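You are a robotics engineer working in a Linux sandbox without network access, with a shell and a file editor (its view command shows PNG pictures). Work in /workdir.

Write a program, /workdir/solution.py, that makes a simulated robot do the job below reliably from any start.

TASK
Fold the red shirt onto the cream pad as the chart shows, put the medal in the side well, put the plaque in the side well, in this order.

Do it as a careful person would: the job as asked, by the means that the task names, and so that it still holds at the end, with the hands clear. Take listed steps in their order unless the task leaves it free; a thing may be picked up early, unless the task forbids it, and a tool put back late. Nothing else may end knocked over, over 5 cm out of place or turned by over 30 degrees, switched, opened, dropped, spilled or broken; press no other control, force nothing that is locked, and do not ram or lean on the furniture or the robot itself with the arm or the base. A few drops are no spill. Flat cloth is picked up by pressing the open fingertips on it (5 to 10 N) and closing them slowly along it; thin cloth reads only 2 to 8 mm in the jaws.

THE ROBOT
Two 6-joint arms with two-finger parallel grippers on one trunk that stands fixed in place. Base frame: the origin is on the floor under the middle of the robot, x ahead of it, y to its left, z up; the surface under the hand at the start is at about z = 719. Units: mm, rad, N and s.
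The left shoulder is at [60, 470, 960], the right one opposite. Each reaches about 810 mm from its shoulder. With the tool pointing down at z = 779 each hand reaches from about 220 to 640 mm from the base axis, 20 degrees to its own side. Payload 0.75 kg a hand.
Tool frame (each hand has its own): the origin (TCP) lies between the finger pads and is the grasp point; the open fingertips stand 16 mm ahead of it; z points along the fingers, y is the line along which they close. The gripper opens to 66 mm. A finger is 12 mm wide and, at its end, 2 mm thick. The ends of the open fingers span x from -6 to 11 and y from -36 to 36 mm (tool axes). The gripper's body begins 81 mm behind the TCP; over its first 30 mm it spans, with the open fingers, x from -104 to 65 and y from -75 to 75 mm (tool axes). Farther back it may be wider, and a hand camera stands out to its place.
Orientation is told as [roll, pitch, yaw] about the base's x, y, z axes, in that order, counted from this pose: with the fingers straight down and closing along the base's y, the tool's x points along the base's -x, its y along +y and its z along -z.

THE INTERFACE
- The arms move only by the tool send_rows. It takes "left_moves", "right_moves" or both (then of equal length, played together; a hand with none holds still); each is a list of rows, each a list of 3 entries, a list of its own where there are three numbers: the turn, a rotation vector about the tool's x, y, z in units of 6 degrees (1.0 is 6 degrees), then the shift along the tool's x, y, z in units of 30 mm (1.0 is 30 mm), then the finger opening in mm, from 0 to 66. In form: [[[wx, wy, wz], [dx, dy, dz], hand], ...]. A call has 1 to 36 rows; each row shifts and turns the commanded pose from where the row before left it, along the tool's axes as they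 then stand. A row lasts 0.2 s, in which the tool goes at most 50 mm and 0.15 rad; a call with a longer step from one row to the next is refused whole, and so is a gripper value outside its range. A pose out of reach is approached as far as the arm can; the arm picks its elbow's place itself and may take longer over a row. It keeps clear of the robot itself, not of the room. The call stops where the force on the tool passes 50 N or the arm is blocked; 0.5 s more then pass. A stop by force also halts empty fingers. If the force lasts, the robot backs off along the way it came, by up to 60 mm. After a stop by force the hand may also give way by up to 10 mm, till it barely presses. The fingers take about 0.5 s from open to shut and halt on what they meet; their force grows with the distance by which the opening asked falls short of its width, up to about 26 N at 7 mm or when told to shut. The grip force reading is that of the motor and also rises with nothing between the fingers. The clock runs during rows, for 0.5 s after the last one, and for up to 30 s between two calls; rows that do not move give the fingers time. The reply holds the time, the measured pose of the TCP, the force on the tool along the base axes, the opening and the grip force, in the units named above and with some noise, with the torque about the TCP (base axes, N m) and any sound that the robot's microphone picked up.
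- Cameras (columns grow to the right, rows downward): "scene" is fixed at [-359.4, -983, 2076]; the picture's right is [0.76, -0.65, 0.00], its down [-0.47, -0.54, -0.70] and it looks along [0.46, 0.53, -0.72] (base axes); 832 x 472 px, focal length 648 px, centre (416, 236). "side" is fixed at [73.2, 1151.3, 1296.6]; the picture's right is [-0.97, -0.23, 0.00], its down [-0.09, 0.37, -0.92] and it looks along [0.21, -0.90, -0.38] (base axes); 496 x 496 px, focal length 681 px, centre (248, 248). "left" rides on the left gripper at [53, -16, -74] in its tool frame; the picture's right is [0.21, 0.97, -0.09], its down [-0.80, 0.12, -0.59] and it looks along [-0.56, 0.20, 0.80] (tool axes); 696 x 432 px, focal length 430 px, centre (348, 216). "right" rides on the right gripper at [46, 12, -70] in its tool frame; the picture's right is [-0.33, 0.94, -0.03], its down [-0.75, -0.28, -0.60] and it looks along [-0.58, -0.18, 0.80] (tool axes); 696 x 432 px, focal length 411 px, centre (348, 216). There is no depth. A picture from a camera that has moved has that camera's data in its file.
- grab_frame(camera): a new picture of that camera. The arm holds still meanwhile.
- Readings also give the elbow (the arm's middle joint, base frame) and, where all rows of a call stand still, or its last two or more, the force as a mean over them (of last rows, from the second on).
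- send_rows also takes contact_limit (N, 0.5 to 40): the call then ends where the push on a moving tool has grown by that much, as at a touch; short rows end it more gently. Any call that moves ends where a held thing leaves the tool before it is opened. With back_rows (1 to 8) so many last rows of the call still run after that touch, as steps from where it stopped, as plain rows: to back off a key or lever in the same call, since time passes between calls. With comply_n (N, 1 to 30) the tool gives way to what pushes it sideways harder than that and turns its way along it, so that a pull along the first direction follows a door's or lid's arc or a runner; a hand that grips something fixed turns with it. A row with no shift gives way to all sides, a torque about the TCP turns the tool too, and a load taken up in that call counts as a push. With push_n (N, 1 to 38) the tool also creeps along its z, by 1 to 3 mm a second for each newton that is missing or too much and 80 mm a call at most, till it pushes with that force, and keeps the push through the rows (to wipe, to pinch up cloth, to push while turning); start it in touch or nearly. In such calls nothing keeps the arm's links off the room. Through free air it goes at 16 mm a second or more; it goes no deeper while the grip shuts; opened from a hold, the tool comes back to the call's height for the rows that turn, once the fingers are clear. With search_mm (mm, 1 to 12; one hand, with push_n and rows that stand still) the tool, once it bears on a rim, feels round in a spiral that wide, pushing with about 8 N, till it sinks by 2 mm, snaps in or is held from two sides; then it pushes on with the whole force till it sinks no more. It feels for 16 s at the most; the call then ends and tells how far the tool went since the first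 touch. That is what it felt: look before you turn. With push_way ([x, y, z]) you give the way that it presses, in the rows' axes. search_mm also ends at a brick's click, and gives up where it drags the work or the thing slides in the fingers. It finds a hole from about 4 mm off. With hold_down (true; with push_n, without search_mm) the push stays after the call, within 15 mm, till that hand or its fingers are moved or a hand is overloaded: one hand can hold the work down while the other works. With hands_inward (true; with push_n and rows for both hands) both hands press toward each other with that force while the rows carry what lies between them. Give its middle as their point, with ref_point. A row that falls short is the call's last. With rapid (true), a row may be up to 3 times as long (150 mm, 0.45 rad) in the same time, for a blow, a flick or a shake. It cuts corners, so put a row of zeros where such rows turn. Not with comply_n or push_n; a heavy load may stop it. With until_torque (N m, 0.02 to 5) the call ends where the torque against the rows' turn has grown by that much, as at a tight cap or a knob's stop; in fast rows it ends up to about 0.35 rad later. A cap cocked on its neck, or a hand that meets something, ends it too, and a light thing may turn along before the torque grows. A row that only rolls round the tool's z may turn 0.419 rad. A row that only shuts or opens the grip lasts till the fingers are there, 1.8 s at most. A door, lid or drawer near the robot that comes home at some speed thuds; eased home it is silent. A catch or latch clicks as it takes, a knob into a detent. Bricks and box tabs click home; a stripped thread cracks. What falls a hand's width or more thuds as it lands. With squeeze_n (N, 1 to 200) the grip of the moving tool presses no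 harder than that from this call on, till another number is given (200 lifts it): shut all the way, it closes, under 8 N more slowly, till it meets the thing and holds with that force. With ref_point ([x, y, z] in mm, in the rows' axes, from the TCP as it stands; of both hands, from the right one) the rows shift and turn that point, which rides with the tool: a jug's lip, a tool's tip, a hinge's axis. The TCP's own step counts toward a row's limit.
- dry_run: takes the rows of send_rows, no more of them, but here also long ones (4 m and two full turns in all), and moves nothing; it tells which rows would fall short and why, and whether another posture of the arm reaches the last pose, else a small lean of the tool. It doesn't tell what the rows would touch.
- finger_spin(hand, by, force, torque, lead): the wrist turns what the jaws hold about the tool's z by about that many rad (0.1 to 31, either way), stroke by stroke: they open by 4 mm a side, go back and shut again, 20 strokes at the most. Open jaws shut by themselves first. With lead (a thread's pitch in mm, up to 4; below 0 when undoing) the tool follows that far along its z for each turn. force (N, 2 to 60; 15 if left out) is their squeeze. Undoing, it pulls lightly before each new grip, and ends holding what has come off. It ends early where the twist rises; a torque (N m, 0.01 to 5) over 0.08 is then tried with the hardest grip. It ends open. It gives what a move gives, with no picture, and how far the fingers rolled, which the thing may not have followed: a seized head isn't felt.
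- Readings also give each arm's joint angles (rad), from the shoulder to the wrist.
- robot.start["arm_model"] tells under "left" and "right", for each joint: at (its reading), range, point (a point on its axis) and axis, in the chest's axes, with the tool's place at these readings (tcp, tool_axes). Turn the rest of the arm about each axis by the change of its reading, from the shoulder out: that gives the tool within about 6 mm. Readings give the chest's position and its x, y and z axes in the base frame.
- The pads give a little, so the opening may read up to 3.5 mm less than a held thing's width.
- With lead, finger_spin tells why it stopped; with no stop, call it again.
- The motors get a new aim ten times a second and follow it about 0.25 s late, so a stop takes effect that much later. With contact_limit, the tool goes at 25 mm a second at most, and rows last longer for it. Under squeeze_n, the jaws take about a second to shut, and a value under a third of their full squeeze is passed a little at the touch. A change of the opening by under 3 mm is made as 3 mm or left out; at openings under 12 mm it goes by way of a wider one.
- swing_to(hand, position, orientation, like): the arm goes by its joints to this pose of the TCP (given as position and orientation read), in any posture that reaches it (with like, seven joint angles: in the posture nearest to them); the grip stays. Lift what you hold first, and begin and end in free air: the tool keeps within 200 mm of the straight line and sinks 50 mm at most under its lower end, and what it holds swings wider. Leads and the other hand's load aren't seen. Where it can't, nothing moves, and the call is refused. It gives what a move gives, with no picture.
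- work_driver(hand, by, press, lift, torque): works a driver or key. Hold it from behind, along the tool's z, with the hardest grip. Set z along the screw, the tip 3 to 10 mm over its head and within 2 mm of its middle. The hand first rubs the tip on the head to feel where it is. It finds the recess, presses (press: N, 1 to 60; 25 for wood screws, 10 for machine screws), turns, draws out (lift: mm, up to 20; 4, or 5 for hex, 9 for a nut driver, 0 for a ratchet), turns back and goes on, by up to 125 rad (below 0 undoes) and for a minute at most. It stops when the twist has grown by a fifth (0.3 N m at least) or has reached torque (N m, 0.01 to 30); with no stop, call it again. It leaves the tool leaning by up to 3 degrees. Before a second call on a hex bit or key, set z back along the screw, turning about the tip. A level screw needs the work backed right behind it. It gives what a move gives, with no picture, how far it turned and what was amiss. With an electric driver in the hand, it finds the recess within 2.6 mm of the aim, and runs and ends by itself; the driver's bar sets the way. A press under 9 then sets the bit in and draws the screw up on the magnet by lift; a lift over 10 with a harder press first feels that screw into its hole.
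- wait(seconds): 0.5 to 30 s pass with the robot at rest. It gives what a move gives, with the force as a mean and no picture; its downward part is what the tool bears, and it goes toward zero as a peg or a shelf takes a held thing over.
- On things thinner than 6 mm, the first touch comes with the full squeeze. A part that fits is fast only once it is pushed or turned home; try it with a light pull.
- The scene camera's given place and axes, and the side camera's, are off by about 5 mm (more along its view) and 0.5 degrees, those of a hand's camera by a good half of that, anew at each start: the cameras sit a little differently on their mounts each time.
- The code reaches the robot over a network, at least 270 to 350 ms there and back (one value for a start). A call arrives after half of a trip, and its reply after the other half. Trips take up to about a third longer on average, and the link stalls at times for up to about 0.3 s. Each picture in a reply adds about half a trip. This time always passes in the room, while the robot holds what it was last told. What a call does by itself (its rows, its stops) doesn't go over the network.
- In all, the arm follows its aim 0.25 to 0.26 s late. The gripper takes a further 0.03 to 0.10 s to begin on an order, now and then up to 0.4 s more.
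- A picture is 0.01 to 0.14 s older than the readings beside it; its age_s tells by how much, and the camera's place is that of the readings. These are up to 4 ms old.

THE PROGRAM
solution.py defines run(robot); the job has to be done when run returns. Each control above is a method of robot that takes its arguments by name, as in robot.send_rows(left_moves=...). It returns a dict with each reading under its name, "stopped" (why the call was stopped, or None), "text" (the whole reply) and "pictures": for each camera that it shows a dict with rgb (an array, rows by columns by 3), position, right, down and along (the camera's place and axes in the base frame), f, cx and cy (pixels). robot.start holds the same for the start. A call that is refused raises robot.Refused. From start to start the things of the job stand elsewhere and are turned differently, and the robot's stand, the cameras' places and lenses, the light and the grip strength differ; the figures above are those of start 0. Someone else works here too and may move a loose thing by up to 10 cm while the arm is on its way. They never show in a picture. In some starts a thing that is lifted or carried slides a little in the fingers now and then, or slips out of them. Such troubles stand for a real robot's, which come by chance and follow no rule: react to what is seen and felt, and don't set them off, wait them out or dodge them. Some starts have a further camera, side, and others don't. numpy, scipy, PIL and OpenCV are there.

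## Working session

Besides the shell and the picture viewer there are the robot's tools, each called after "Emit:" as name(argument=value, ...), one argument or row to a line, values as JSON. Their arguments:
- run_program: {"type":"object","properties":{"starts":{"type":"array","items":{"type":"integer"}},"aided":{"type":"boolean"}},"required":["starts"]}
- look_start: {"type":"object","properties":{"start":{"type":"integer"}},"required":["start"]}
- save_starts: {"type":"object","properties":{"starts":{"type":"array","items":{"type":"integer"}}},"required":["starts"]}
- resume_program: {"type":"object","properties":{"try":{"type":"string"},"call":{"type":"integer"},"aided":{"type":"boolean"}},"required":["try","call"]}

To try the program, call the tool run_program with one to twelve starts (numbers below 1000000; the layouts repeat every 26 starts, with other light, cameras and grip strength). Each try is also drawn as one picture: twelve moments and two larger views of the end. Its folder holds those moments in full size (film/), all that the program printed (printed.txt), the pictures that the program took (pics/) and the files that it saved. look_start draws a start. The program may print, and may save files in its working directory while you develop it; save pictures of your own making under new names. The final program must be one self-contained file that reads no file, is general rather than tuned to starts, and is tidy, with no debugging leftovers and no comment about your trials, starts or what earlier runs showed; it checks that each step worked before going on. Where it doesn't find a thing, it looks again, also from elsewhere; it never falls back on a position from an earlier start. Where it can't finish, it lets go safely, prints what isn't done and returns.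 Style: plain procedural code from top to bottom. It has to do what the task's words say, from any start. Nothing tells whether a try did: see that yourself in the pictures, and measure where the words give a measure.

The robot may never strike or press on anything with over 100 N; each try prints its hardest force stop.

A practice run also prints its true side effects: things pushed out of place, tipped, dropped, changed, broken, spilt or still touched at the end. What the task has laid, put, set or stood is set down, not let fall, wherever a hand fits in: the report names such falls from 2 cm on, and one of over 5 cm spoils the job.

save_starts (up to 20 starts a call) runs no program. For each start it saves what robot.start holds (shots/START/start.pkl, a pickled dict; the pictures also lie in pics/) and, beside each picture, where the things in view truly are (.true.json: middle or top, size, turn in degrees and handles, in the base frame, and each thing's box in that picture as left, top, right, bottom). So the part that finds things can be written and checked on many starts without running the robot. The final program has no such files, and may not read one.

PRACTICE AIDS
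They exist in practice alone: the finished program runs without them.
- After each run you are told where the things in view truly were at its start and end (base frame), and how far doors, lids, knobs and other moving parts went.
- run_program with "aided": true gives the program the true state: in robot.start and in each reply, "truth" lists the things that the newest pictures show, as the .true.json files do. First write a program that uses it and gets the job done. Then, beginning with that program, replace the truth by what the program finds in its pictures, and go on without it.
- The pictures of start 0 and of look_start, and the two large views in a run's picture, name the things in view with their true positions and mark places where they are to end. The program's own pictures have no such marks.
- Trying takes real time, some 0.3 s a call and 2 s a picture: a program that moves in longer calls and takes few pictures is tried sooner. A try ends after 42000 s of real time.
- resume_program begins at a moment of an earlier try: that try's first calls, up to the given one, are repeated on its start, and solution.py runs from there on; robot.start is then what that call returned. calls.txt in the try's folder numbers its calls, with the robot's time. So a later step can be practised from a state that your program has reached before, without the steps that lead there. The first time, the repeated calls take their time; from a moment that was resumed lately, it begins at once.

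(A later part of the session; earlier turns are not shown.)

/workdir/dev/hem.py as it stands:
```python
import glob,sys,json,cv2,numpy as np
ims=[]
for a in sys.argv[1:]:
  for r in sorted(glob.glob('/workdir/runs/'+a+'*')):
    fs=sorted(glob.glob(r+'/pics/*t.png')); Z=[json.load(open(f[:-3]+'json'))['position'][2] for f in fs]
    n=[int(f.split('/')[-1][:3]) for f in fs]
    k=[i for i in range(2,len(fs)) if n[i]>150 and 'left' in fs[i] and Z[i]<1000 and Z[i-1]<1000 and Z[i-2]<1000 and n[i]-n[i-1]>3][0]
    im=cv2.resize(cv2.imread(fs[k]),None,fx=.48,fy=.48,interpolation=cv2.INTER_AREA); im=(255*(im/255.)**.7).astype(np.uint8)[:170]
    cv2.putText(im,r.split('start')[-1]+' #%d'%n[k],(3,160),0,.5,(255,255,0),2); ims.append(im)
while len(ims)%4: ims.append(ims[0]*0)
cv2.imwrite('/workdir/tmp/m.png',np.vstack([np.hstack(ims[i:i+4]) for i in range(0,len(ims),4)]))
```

Emit:
run_program(
  starts=[5201,5203,5205,5207,5209,5211,5213,5215,5217,5219,5221,5223],
)

```text
start 5201: the program ran to its end; ended at 538 s after 285 calls; force stops 0; side effects: none; picture: runs/086_start5201/film.png
truly, at the start (base frame, mm): red shirt middle [354.0, -26.0, 742.0], its own corners (two of the hem, then the upper outer ends) [[301.0, -45.0, 723.0], [358.0, -21.0, 722.0], [380.0, -91.0, 721.0], [321.0, 92.0, 721.0]], the middle of its top edge [403.0, 4.0, 722.0], 22% lying open; medal middle [426.0, -229.0, 730.0], turned -90.0 degrees; side well top [427.0, 333.0, 726.0], turned -92.0 degrees; plaque middle [267.0, -283.0, 729.0], turned 63.0 degrees
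truly, at the end (base frame, mm): red shirt middle [427.0, 484.0, 748.0], its own corners (two of the hem, then the upper outer ends) [[538.0, 526.0, 752.0], [548.0, 416.0, 766.0], [414.0, 535.0, 747.0], [440.0, 466.0, 753.0]], the middle of its top edge [505.0, 435.0, 755.0], 29% lying open; medal middle [477.0, 331.0, 736.0], turned -2.0 degrees; side well top [426.0, 334.0, 726.0], turned -92.0 degrees; plaque middle [380.0, 337.0, 735.0], turned 88.0 degrees; shadow box middle [430.0, 444.0, 736.0], turned -92.0 degrees; pad middle [431.0, 487.0, 734.0]
The shirt is 217 by 191 mm, 14 mm off the middle and 0 degrees askew; it sticks out by 7 mm at most.

start 5203: the program ran to its end; ended at 557 s after 290 calls; force stops 0; side effects: none; picture: runs/086_start5203/film.png
truly, at the start (base frame, mm): red shirt middle [361.0, -196.0, 749.0], its own corners (two of the hem, then the upper outer ends) [[306.0, -208.0, 730.0], [366.0, -191.0, 729.0], [379.0, -263.0, 729.0], [342.0, -74.0, 729.0]], the middle of its top edge [413.0, -171.0, 729.0], 22% lying open; medal middle [348.0, -421.0, 736.0], turned -106.0 degrees; side well top [385.0, 168.0, 733.0], turned -92.0 degrees; plaque middle [464.0, -389.0, 736.0], turned -51.0 degrees; shadow box middle [389.0, 278.0, 743.0], turned -92.0 degrees; pad middle [391.0, 321.0, 741.0]
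truly, at the end (base frame, mm): red shirt middle [380.0, 326.0, 756.0], its own corners (two of the hem, then the upper outer ends) [[509.0, 391.0, 764.0], [504.0, 282.0, 762.0], [394.0, 384.0, 757.0], [355.0, 301.0, 758.0]], the middle of its top edge [470.0, 329.0, 753.0], 29% lying open; medal middle [432.0, 166.0, 742.0], turned -3.0 degrees; plaque middle [335.0, 174.0, 742.0], turned -93.0 degrees; pad middle [390.0, 323.0, 741.0]; shadow box middle [389.0, 280.0, 743.0], turned -93.0 degrees; large picture frame middle [673.0, 390.0, 735.0], turned 94.0 degrees; grey frame glass middle [673.0, 390.0, 734.0], turned 94.0 degrees; spotted backing board middle [673.0, 390.0, 732.0], turned 94.0 degrees
truly, parts that move: white frame strut turns from 0 (shut) to 38 (open) degrees: 38.4 at the start, 38.4 to 38.4 on the way, 38.4 at the end; spray bottle trigger turns from 0 (shut) to 20 (open) degrees: -0 at the start, -0 to -0 on the way, -0 at the end
The shirt is 223 by 189 mm, 7 mm off the middle and 1 degrees askew; it sticks out by 7 mm at most.
Carrying the plaque: a move was stopped in row 8 (right hand): the held thing left the tool; the commanded pose is now the measured one
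Carrying the plaque: a move was stopped in row 6 (left hand): the held thing left the tool; the commanded pose is now the measured one

start 5205: the program ran to its end; ended at 531 s after 266 calls; force stops 0; side effects: none; picture: runs/086_start5205/film.png
truly, at the start (base frame, mm): red shirt middle [400.0, 58.0, 735.0], its own corners (two of the hem, then the upper outer ends) [[347.0, 41.0, 716.0], [405.0, 63.0, 715.0], [425.0, -7.0, 714.0], [370.0, 177.0, 715.0]], the middle of its top edge [450.0, 87.0, 715.0], 22% lying open; medal middle [268.0, -232.0, 723.0], turned -74.0 degrees; side well top [491.0, 334.0, 719.0], turned -103.0 degrees; plaque middle [396.0, -284.0, 722.0], turned -86.0 degrees
truly, at the end (base frame, mm): red shirt middle [526.0, 486.0, 742.0], its own corners (two of the hem, then the upper outer ends) [[631.0, 503.0, 740.0], [631.0, 432.0, 743.0], [542.0, 527.0, 741.0], [545.0, 449.0, 747.0]], the middle of its top edge [613.0, 463.0, 737.0], 28% lying open; medal middle [547.0, 325.0, 729.0], turned -13.0 degrees; side well top [491.0, 334.0, 719.0], turned -103.0 degrees; plaque middle [449.0, 343.0, 728.0], turned -103.0 degrees; spray bottle trigger middle [472.0, -702.0, 1079.0], turned to -0.0 degrees (shut 0.0, open 20.0); shadow box middle [516.0, 441.0, 729.0], turned -103.0 degrees; pad middle [526.0, 483.0, 727.0]; spray bottle middle [477.0, -738.0, 988.0], turned -82.0 degrees
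truly, parts that move: spray bottle trigger turns from 0 (shut) to 20 (open) degrees: -0 at the start, -0 to -0 on the way, -0 at the end; white frame strut turns from 0 (shut) to 38 (open) degrees: 38.4 at the start, 38.4 to 38.4 on the way, 38.4 at the end
The shirt is 210 by 192 mm, 8 mm off the middle and 4 degrees askew; it sticks out by 9 mm at most.

start 5207: the program ran to its end; ended at 546 s after 278 calls; force stops 0; side effects: none; picture: runs/086_start5207/film.png
truly, at the start (base frame, mm): red shirt middle [350.0, 160.0, 738.0], its own corners (two of the hem, then the upper outer ends) [[295.0, 149.0, 719.0], [355.0, 165.0, 717.0], [367.0, 92.0, 717.0], [334.0, 282.0, 717.0]], the middle of its top edge [403.0, 183.0, 718.0], 22% lying open; medal middle [244.0, -200.0, 726.0], turned -119.0 degrees; side well top [393.0, 459.0, 722.0], turned -99.0 degrees; plaque middle [400.0, -154.0, 725.0], turned 161.0 degrees; shadow box middle [411.0, 568.0, 732.0], turned -99.0 degrees; pad middle [418.0, 611.0, 730.0]
truly, at the end (base frame, mm): red shirt middle [417.0, 641.0, 745.0], its own corners (two of the hem, then the upper outer ends) [[538.0, 657.0, 745.0], [526.0, 634.0, 746.0], [450.0, 683.0, 743.0], [421.0, 592.0, 751.0]], the middle of its top edge [504.0, 641.0, 745.0], 27% lying open; medal middle [455.0, 471.0, 732.0], turned 83.0 degrees; side well top [401.0, 482.0, 722.0], turned -97.0 degrees; plaque middle [355.0, 487.0, 731.0], turned 82.0 degrees; spray bottle trigger middle [523.0, -672.0, 1081.0], turned to -0.0 degrees (shut 0.0, open 20.0); shadow box middle [415.0, 591.0, 732.0], turned -97.0 degrees; spray bottle middle [560.0, -674.0, 991.0], turned -4.0 degrees; pad middle [420.0, 634.0, 730.0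]
truly, parts that move: spray bottle trigger turns from 0 (shut) to 20 (open) degrees: -0 at the start, -0 to -0 on the way, -0 at the end; white frame strut turns from 0 (shut) to 38 (open) degrees: 38.4 at the start, 38.4 to 38.4 on the way, 38.4 at the end
The shirt is 219 by 178 mm, 11 mm off the middle and 5 degrees askew; it sticks out by 9 mm at most.

start 5209: the program ran to its end; ended at 537 s after 269 calls; force stops 0; side effects: none; picture: runs/086_start5209/film.png
truly, at the start (base frame, mm): red shirt middle [448.0, 23.0, 733.0], its own corners (two of the hem, then the upper outer ends) [[412.0, -20.0, 714.0], [449.0, 30.0, 712.0], [504.0, -19.0, 712.0], [359.0, 108.0, 712.0]], the middle of its top edge [474.0, 74.0, 713.0], 22% lying open; medal middle [394.0, -269.0, 721.0], turned -99.0 degrees; side well top [452.0, 256.0, 717.0], turned -86.0 degrees; plaque middle [561.0, -321.0, 719.0], turned 158.0 degrees; shadow box middle [443.0, 366.0, 727.0], turned -86.0 degrees
truly, at the end (base frame, mm): red shirt middle [435.0, 413.0, 740.0], its own corners (two of the hem, then the upper outer ends) [[544.0, 465.0, 737.0], [539.0, 420.0, 743.0], [457.0, 485.0, 740.0], [453.0, 370.0, 743.0]], the middle of its top edge [530.0, 402.0, 739.0], 26% lying open; medal middle [505.0, 264.0, 727.0], turned 4.0 degrees; side well top [451.0, 257.0, 717.0], turned -86.0 degrees; plaque middle [402.0, 256.0, 725.0], turned 94.0 degrees; pad middle [439.0, 410.0, 725.0]; shadow box middle [443.0, 367.0, 727.0], turned -86.0 degrees
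truly, parts that move: white frame strut turns from 0 (shut) to 38 (open) degrees: 38.4 at the start, 38.4 to 38.4 on the way, 38.4 at the end; spray bottle trigger turns from 0 (shut) to 20 (open) degrees: -0 at the start, -0 to -0 on the way, -0 at the end
The shirt is 213 by 169 mm, 2 mm off the middle and 1 degrees askew; it sticks out by 8 mm at most.

start 5211: the program ran to its end; ended at 545 s after 279 calls; force stops 0; side effects: none; picture: runs/086_start5211/film.png
truly, at the start (base frame, mm): red shirt middle [326.0, -104.0, 743.0], its own corners (two of the hem, then the upper outer ends) [[280.0, -134.0, 724.0], [329.0, -97.0, 723.0], [368.0, -160.0, 722.0], [266.0, 3.0, 723.0]], the middle of its top edge [366.0, -62.0, 723.0], 22% lying open; medal middle [304.0, -270.0, 731.0], turned -99.0 degrees; side well top [435.0, 284.0, 727.0], turned -97.0 degrees; plaque middle [424.0, -330.0, 729.0], turned 145.0 degrees; shadow box middle [448.0, 393.0, 737.0], turned -97.0 degrees
truly, at the end (base frame, mm): red shirt middle [451.0, 439.0, 749.0], its own corners (two of the hem, then the upper outer ends) [[573.0, 471.0, 752.0], [566.0, 418.0, 748.0], [432.0, 440.0, 744.0], [449.0, 394.0, 752.0]], the middle of its top edge [547.0, 431.0, 745.0], 27% lying open; medal middle [485.0, 276.0, 737.0], turned -97.0 degrees; side well top [435.0, 284.0, 727.0], turned -97.0 degrees; plaque middle [389.0, 291.0, 735.0], turned 83.0 degrees; pad middle [453.0, 436.0, 735.0]; shadow box middle [448.0, 393.0, 737.0], turned -97.0 degrees
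truly, parts that move: white frame strut turns from 0 (shut) to 38 (open) degrees: 38.4 at the start, 38.4 to 38.4 on the way, 38.4 at the end
The shirt is 217 by 182 mm, 8 mm off the middle and 1 degrees askew; it sticks out by 9 mm at most.

start 5213: the program ran to its end; ended at 545 s after 275 calls; force stops 0; side effects: none; picture: runs/086_start5213/film.png
truly, at the start (base frame, mm): red shirt middle [410.0, -78.0, 743.0], its own corners (two of the hem, then the upper outer ends) [[378.0, -123.0, 724.0], [411.0, -71.0, 723.0], [469.0, -116.0, 723.0], [315.0, 0.0, 723.0]], the middle of its top edge [433.0, -25.0, 723.0], 22% lying open; medal middle [380.0, -294.0, 731.0], turned -61.0 degrees; side well top [365.0, 305.0, 728.0], turned -81.0 degrees; plaque middle [498.0, -309.0, 731.0], turned 20.0 degrees
truly, at the end (base frame, mm): red shirt middle [330.0, 462.0, 751.0], its own corners (two of the hem, then the upper outer ends) [[428.0, 501.0, 749.0], [451.0, 436.0, 752.0], [311.0, 522.0, 749.0], [355.0, 431.0, 751.0]], the middle of its top edge [429.0, 467.0, 746.0], 27% lying open; medal middle [409.0, 315.0, 737.0], turned 9.0 degrees; side well top [363.0, 307.0, 728.0], turned -81.0 degrees; plaque middle [316.0, 301.0, 737.0], turned -81.0 degrees; pad middle [340.0, 458.0, 736.0]; shadow box middle [346.0, 416.0, 738.0], turned -81.0 degrees; large picture frame middle [612.0, 511.0, 729.0], turned 100.0 degrees; grey frame glass middle [612.0, 511.0, 728.0], turned 100.0 degrees; spotted backing board middle [612.0, 511.0, 726.0], turned 100.0 degrees
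truly, parts that move: white frame strut turns from 0 (shut) to 38 (open) degrees: 38.3 at the start, 38.3 to 38.3 on the way, 38.3 at the end
The shirt is 214 by 188 mm, 3 mm off the middle and 1 degrees askew; it sticks out by 12 mm at most.

start 5215: the program ran to its end; ended at 511 s after 266 calls; force stops 0; side effects: none; picture: runs/086_start5215/film.png
truly, at the start (base frame, mm): red shirt middle [347.0, -97.0, 732.0], its own corners (two of the hem, then the upper outer ends) [[296.0, -119.0, 713.0], [351.0, -92.0, 712.0], [378.0, -161.0, 711.0], [308.0, 19.0, 712.0]], the middle of its top edge [394.0, -64.0, 712.0], 22% lying open; medal middle [306.0, -320.0, 720.0], turned -64.0 degrees; side well top [366.0, 268.0, 716.0], turned -99.0 degrees; plaque middle [422.0, -371.0, 718.0], turned 28.0 degrees
truly, at the end (base frame, mm): red shirt middle [385.0, 426.0, 739.0], its own corners (two of the hem, then the upper outer ends) [[484.0, 419.0, 737.0], [490.0, 376.0, 739.0], [408.0, 479.0, 738.0], [407.0, 384.0, 743.0]], the middle of its top edge [476.0, 411.0, 740.0], 27% lying open; medal middle [415.0, 264.0, 726.0], turned -10.0 degrees; side well top [366.0, 269.0, 716.0], turned -99.0 degrees; plaque middle [315.0, 278.0, 724.0], turned 80.0 degrees; pad middle [390.0, 420.0, 724.0]; shadow box middle [384.0, 378.0, 726.0], turned -99.0 degrees
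truly, parts that move: white frame strut turns from 0 (shut) to 38 (open) degrees: 38.4 at the start, 38.4 to 38.4 on the way, 38.4 at the end
The shirt is 213 by 185 mm, 7 mm off the middle and 0 degrees askew; it sticks out by 9 mm at most.

start 5217: the program ran to its end; ended at 556 s after 279 calls; force stops 0; side effects: none; picture: runs/086_start5217/film.png
truly, at the start (base frame, mm): red shirt middle [491.0, 34.0, 747.0], its own corners (two of the hem, then the upper outer ends) [[458.0, -11.0, 728.0], [492.0, 41.0, 727.0], [550.0, -4.0, 726.0], [397.0, 113.0, 727.0]], the middle of its top edge [514.0, 87.0, 727.0], 22% lying open; medal middle [445.0, -271.0, 736.0], turned -47.0 degrees; side well top [402.0, 383.0, 731.0], turned -73.0 degrees; plaque middle [649.0, -212.0, 734.0], turned 84.0 degrees; shadow box middle [370.0, 489.0, 741.0], turned -73.0 degrees; pad middle [358.0, 530.0, 739.0]
truly, at the end (base frame, mm): red shirt middle [357.0, 542.0, 756.0], its own corners (two of the hem, then the upper outer ends) [[451.0, 586.0, 753.0], [471.0, 554.0, 755.0], [333.0, 608.0, 753.0], [392.0, 491.0, 757.0]], the middle of its top edge [456.0, 554.0, 754.0], 24% lying open; medal middle [449.0, 399.0, 742.0], turned -162.0 degrees; side well top [401.0, 385.0, 731.0], turned -73.0 degrees; plaque middle [350.0, 372.0, 740.0], turned -74.0 degrees; shadow box middle [370.0, 491.0, 741.0], turned -73.0 degrees; pad middle [356.0, 532.0, 739.0]
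truly, parts that move: spray bottle trigger turns from 0 (shut) to 20 (open) degrees: -0 at the start, -0 to -0 on the way, -0 at the end; white frame strut turns from 0 (shut) to 38 (open) degrees: 38.4 at the start, 38.4 to 38.4 on the way, 38.4 at the end
The shirt is 211 by 169 mm, 11 mm off the middle and 0 degrees askew; it sticks out by 9 mm at most.
Carrying the medal: a move was stopped in row 16 (right hand): the held thing left the tool; the commanded pose is now the measured one

start 5219: the program ran to its end; ended at 558 s after 277 calls; force stops 0; side effects: none; picture: runs/086_start5219/film.png
truly, at the start (base frame, mm): red shirt middle [385.0, -39.0, 743.0], its own corners (two of the hem, then the upper outer ends) [[334.0, -62.0, 725.0], [389.0, -33.0, 723.0], [418.0, -101.0, 723.0], [340.0, 76.0, 723.0]], the middle of its top edge [430.0, -3.0, 724.0], 22% lying open; medal middle [323.0, -362.0, 732.0], turned -65.0 degrees; side well top [375.0, 254.0, 728.0], turned -79.0 degrees; plaque middle [514.0, -314.0, 730.0], turned 79.0 degrees; shadow box middle [353.0, 363.0, 738.0], turned -79.0 degrees
truly, at the end (base frame, mm): red shirt middle [340.0, 415.0, 751.0], its own corners (two of the hem, then the upper outer ends) [[441.0, 476.0, 750.0], [457.0, 413.0, 757.0], [319.0, 414.0, 745.0], [355.0, 401.0, 753.0]], the middle of its top edge [433.0, 426.0, 747.0], 26% lying open; medal middle [422.0, 265.0, 738.0], turned 11.0 degrees; plaque middle [328.0, 250.0, 736.0], turned 101.0 degrees; pad middle [344.0, 407.0, 736.0]; shadow box middle [353.0, 365.0, 738.0], turned -79.0 degrees; large picture frame middle [628.0, 473.0, 729.0], turned 98.0 degrees; grey frame glass middle [628.0, 473.0, 728.0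], turned 98.0 degrees; spotted backing board middle [628.0, 473.0, 726.0], turned 98.0 degrees
truly, parts that move: white frame strut turns from 0 (shut) to 38 (open) degrees: 38.4 at the start, 38.4 to 38.4 on the way, 38.4 at the end
The shirt is 212 by 178 mm, 10 mm off the middle and 1 degrees askew; it sticks out by 8 mm at most.

start 5221: the program ran to its end; ended at 574 s after 299 calls; force stops 0; side effects: none; picture: runs/086_start5221/film.png
truly, at the start (base frame, mm): red shirt middle [364.0, -192.0, 746.0], its own corners (two of the hem, then the upper outer ends) [[308.0, -191.0, 727.0], [370.0, -188.0, 726.0], [367.0, -262.0, 725.0], [373.0, -69.0, 725.0]], the middle of its top edge [420.0, -180.0, 726.0], 22% lying open; medal middle [275.0, -448.0, 734.0], turned -125.0 degrees; side well top [423.0, 246.0, 730.0], turned -100.0 degrees; plaque middle [399.0, -482.0, 732.0], turned -171.0 degrees
truly, at the end (base frame, mm): red shirt middle [446.0, 406.0, 755.0], its own corners (two of the hem, then the upper outer ends) [[551.0, 416.0, 752.0], [546.0, 385.0, 755.0], [433.0, 421.0, 750.0], [456.0, 366.0, 758.0]], the middle of its top edge [545.0, 397.0, 756.0], 25% lying open; medal middle [472.0, 234.0, 740.0], turned -99.0 degrees; side well top [423.0, 246.0, 730.0], turned -100.0 degrees; plaque middle [378.0, 254.0, 738.0], turned -98.0 degrees; pad middle [448.0, 397.0, 738.0]; shadow box middle [441.0, 355.0, 740.0], turned -100.0 degrees
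truly, parts that move: white frame strut turns from 0 (shut) to 38 (open) degrees: 38.4 at the start, 38.4 to 38.4 on the way, 38.4 at the end
The shirt is 207 by 168 mm, 10 mm off the middle and 3 degrees askew; it sticks out by 11 mm at most.

start 5223: the program ran to its end; ended at 533 s after 282 calls; force stops 0; side effects: none; picture: runs/086_start5223/film.png
truly, at the start (base frame, mm): red shirt middle [425.0, -92.0, 740.0], its own corners (two of the hem, then the upper outer ends) [[373.0, -113.0, 721.0], [429.0, -86.0, 720.0], [454.0, -156.0, 720.0], [387.0, 25.0, 720.0]], the middle of its top edge [472.0, -59.0, 720.0], 22% lying open; medal middle [405.0, -309.0, 728.0], turned -74.0 degrees; side well top [394.0, 248.0, 725.0], turned -77.0 degrees; plaque middle [514.0, -296.0, 727.0], turned -66.0 degrees; shadow box middle [370.0, 356.0, 735.0], turned -77.0 degrees; pad middle [360.0, 398.0, 733.0]
truly, at the end (base frame, mm): red shirt middle [364.0, 406.0, 747.0], its own corners (two of the hem, then the upper outer ends) [[454.0, 472.0, 746.0], [470.0, 416.0, 752.0], [360.0, 435.0, 744.0], [379.0, 381.0, 749.0]], the middle of its top edge [457.0, 418.0, 752.0], 27% lying open; medal middle [441.0, 260.0, 734.0], turned 11.0 degrees; side well top [394.0, 249.0, 725.0], turned -78.0 degrees; plaque middle [347.0, 241.0, 733.0], turned -78.0 degrees; pad middle [360.0, 399.0, 733.0]; shadow box middle [370.0, 357.0, 735.0], turned -78.0 degrees; large picture frame middle [630.0, 515.0, 726.0], turned 102.0 degrees; grey frame glass middle [630.0, 515.0, 725.0], turned 102.0 degrees; spotted backing board middle [630.0, 515.0, 723.0], turned 102.0 degrees
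truly, parts that move: white frame strut turns from 0 (shut) to 38 (open) degrees: 38.4 at the start, 38.4 to 38.4 on the way, 38.4 at the end; spray bottle trigger turns from 0 (shut) to 20 (open) degrees: -0 at the start, -0 to -0 on the way, -0 at the end
The shirt is 207 by 179 mm, 14 mm off the middle and 2 degrees askew; it sticks out by 9 mm at most.
```

```bash
cd /workdir && python3 dev/fin.py 086; python3 dev/hem.py 085 086 2>&1 | tail -30; cmp solution.py tmp/final_4.py && echo same; for d in runs/086_*; do echo "== $d"; cat $d/printed.txt; done
```

```text
same
== runs/086_start5201
The shirt is 217 by 191 mm, 14 mm off the middle and 0 degrees askew; it sticks out by 7 mm at most.
== runs/086_start5203
The shirt is 223 by 189 mm, 7 mm off the middle and 1 degrees askew; it sticks out by 7 mm at most.
Carrying the plaque: a move was stopped in row 8 (right hand): the held thing left the tool; the commanded pose is now the measured one
Carrying the plaque: a move was stopped in row 6 (left hand): the held thing left the tool; the commanded pose is now the measured one
== runs/086_start5205
The shirt is 210 by 192 mm, 8 mm off the middle and 4 degrees askew; it sticks out by 9 mm at most.
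== runs/086_start5207
The shirt is 219 by 178 mm, 11 mm off the middle and 5 degrees askew; it sticks out by 9 mm at most.
== runs/086_start5209
The shirt is 213 by 169 mm, 2 mm off the middle and 1 degrees askew; it sticks out by 8 mm at most.
== runs/086_start5211
The shirt is 217 by 182 mm, 8 mm off the middle and 1 degrees askew; it sticks out by 9 mm at most.
== runs/086_start5213
The shirt is 214 by 188 mm, 3 mm off the middle and 1 degrees askew; it sticks out by 12 mm at most.
== runs/086_start5215
The shirt is 213 by 185 mm, 7 mm off the middle and 0 degrees askew; it sticks out by 9 mm at most.
== runs/086_start5217
The shirt is 211 by 169 mm, 11 mm off the middle and 0 degrees askew; it sticks out by 9 mm at most.
Carrying the medal: a move was stopped in row 16 (right hand): the held thing left the tool; the commanded pose is now the measured one
== runs/086_start5219
The shirt is 212 by 178 mm, 10 mm off the middle and 1 degrees askew; it sticks out by 8 mm at most.
== runs/086_start5221
The shirt is 207 by 168 mm, 10 mm off the middle and 3 degrees askew; it sticks out by 11 mm at most.
== runs/086_start5223
The shirt is 207 by 179 mm, 14 mm off the middle and 2 degrees askew; it sticks out by 9 mm at most.
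```

View /workdir/tmp/m.png

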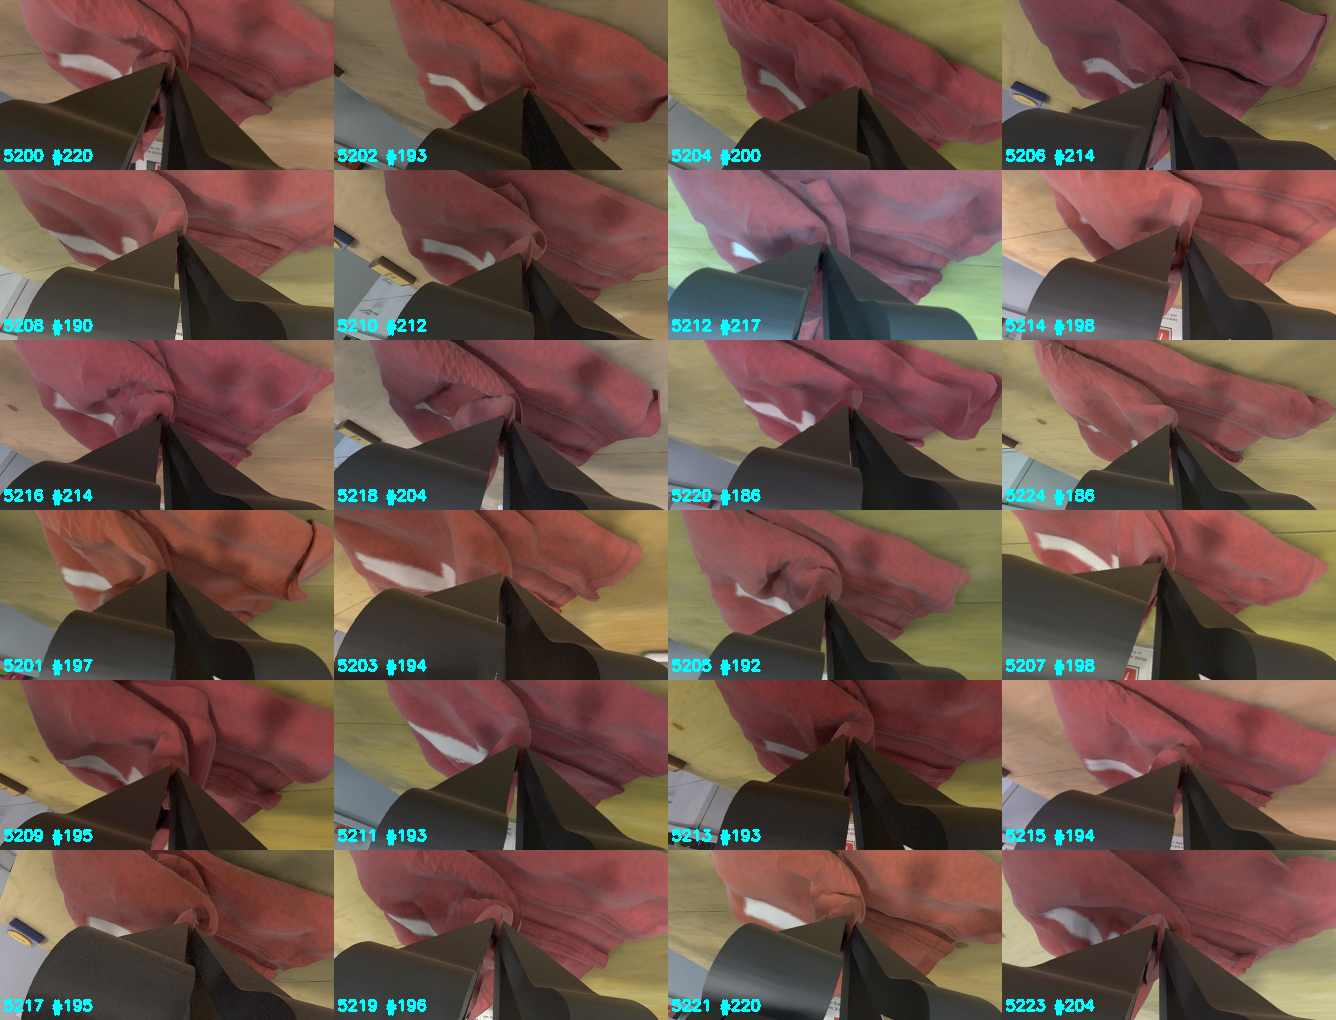

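```bash
cd /workdir && python3 dev/fin.py 086 && cp tmp/m.png tmp/fin086.png && python3 dev/fin.py 085 && cp tmp/m.png tmp/fin085.png; cat dev/fin.py | head -40
```

```text
# close-ups of the shirt on the pad in runs of the clean program
import glob,sys,json,cv2,numpy as np
ims=[]; K=int(sys.argv[2]) if len(sys.argv)>2 else 1
for r in sorted(glob.glob('/workdir/runs/'+sys.argv[1]+'*')):
    got=[]
    for f in sorted(glob.glob(r+'/pics/*_left.png')):
        c=json.load(open(f[:-3]+'json')); p=np.array(c['position']); A=np.array([c['right'],c['down'],c['along']])
        if int(f.split('/')[-1][:3])<150 or p[2]<1050: continue
        ray=A.T@[0,-.12,1]; g=p+ray*(755-p[2])/ray[2]
        if g[1]<270: continue
        X,Y=np.meshgrid(np.arange(230,-230,-1.),np.arange(230,-230,-1.),indexing='ij'); P=(np.dstack([X+g[0],Y+g[1],0*X+755])-p)@A.T
        im=cv2.remap(cv2.imread(f),(P[...,:2]/P[...,2:]*c['f']+[c['cx'],c['cy']]).astype(np.float32),None,cv2.INTER_LINEAR)
        m=(im[...,2]>1.5*im[...,1].astype(float)+5).astype(np.uint8)
        if m[160:300,160:300].mean()<.5: continue
        n,l,s,ce=cv2.connectedComponentsWithStats(m); k=1+s[1:,4].argmax(); (cx,cy),wh,a=cv2.minAreaRect(np.argwhere(l==k)[:,::-1].astype(np.float32)); a=(a+45)%90-45
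        M=cv2.getRotationMatrix2D((cx,cy),a,1); M[:,2]+=[150-cx,150-cy]; o=cv2.warpAffine(im,M,(340,300)); o=(255*np.clip(o/np.percentile(o,98),0,1)**.85).astype(np.uint8)
        cv2.rectangle(o,(60,40),(240,260),(255,255,0)); cv2.putText(o,r.split('start')[-1]+' #'+f.split('/')[-1][:3],(3,15),0,.5,(255,255,0),2); got.append(o)
    if got: ims.append(got[min(K,len(got)-1)])
while len(ims)%4: ims.append(ims[0]*0)
cv2.imwrite('/workdir/tmp/m.png',np.vstack([np.hstack(ims[i:i+4]) for i in range(0,len(ims),4)]))
```

View /workdir/tmp/fin086.png

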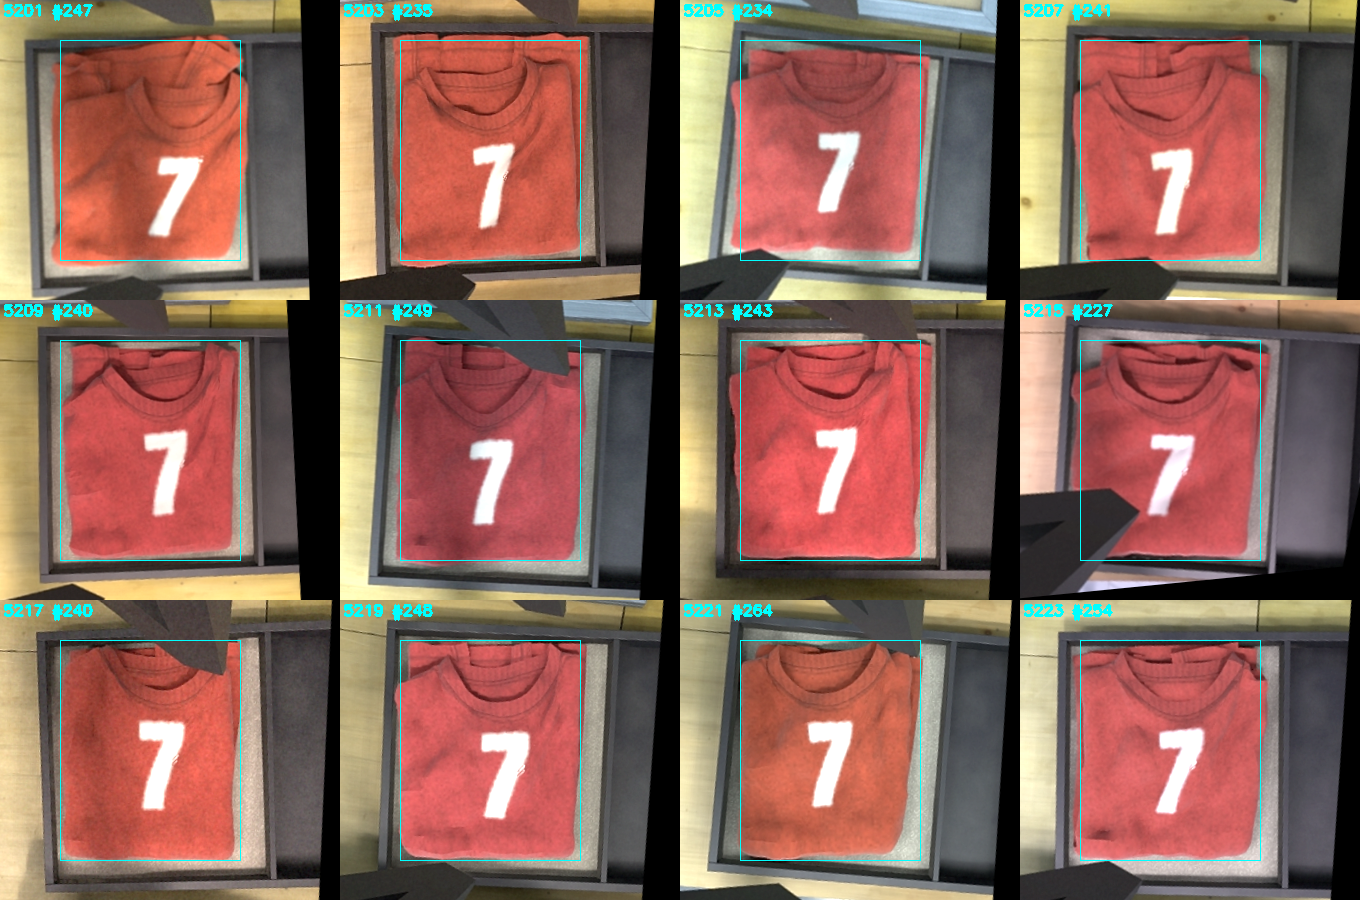

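View /workdir/tmp/fin085.png

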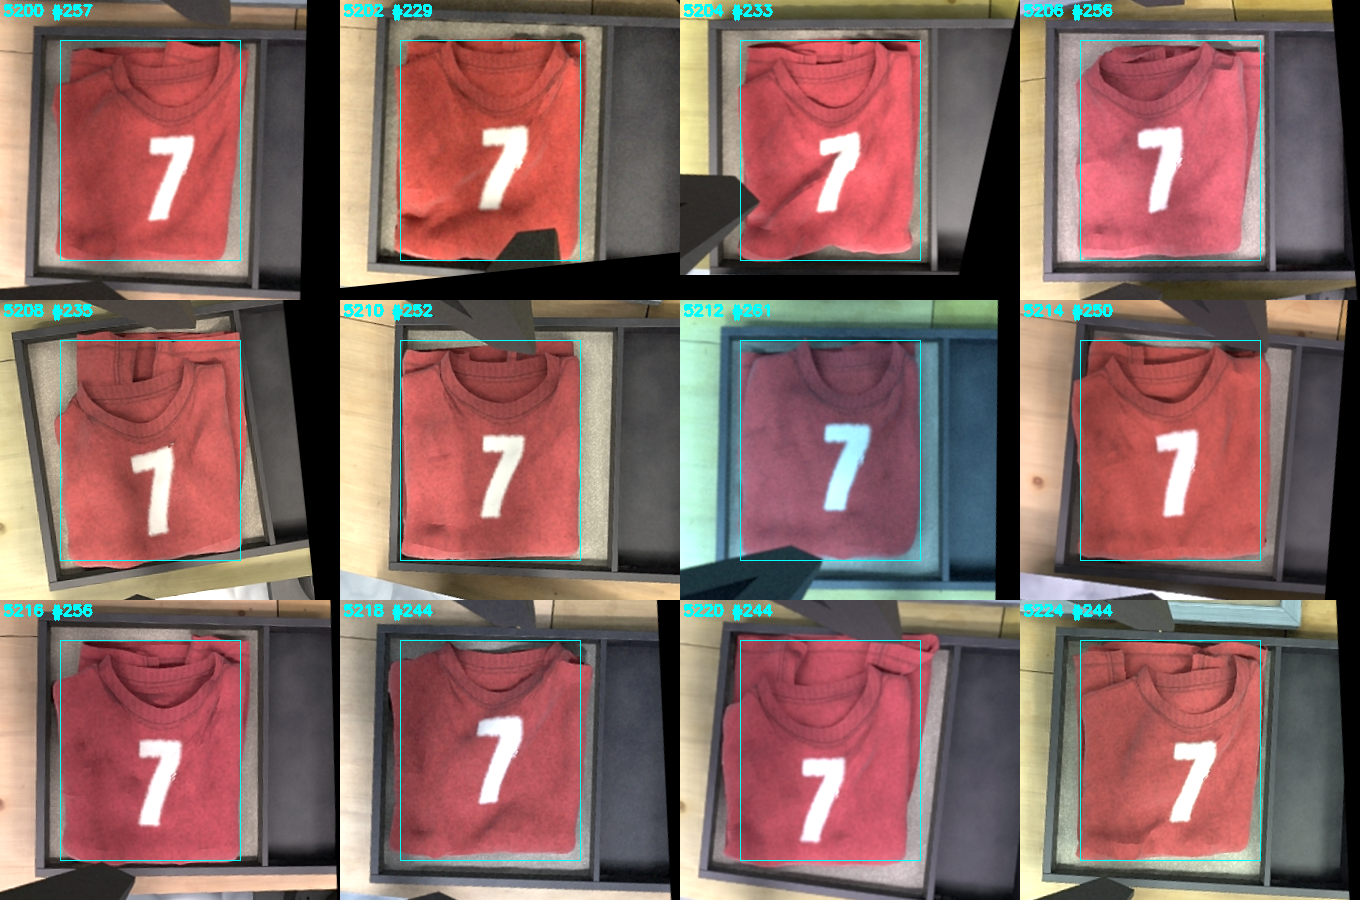

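```bash
cd /workdir && ls runs/086_start5203 runs/086_start5203/film && python3 -c "
from PIL import Image
print(Image.open('runs/086_start5203/film.png').size)"; grep -n -i "220\|180" solution.py | head
```

```text
runs/086_start5203:
calls.txt
film
film.png
pics
printed.txt
solution.py

runs/086_start5203/film:
00_0s.png
01_24s.png
02_60s.png
03_83s.png
04_114s.png
05_144s.png
06_181s.png
07_229s.png
08_291s.png
09_362s.png
10_456s.png
11_557s.png
(1280, 1000)
1206:        hem, shoulder_fold, far_hem, far_sleeve, collar = out_of(frame, [[0, 0], [0, -400], [220, 0], [320, -325], [90, -425]])
1235:         side(220, 345))
1245:    cloth = see_cloth(out_of(frame, [150, -220]), frame[2] + QUARTER, distance=500)
1265:CHART_SIZE = np.array([220.0, 180.0])   # length and width of the folded shirt
```

View /workdir/runs/086_start5207/film.png

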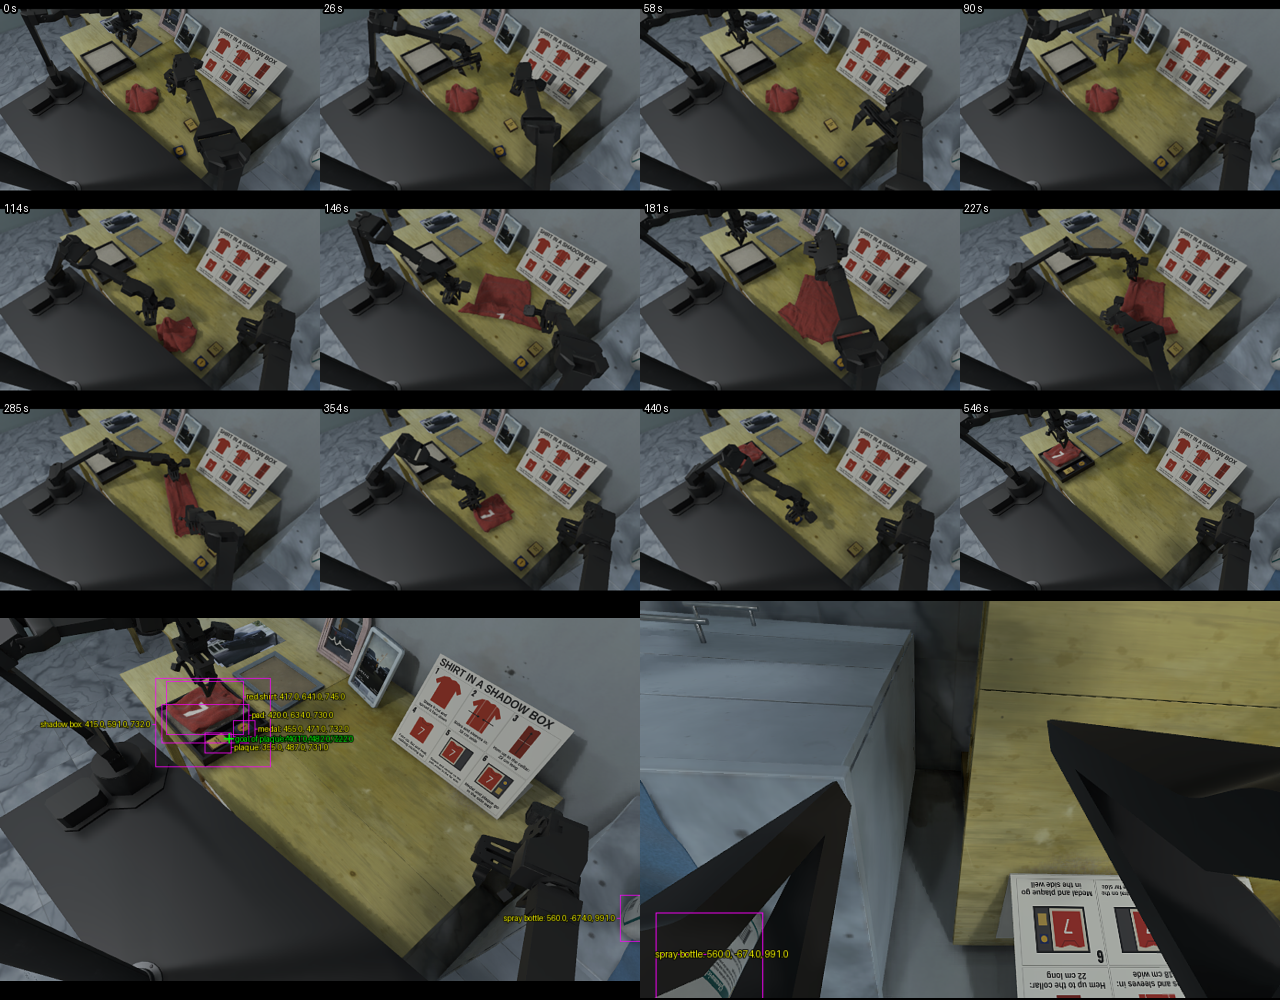

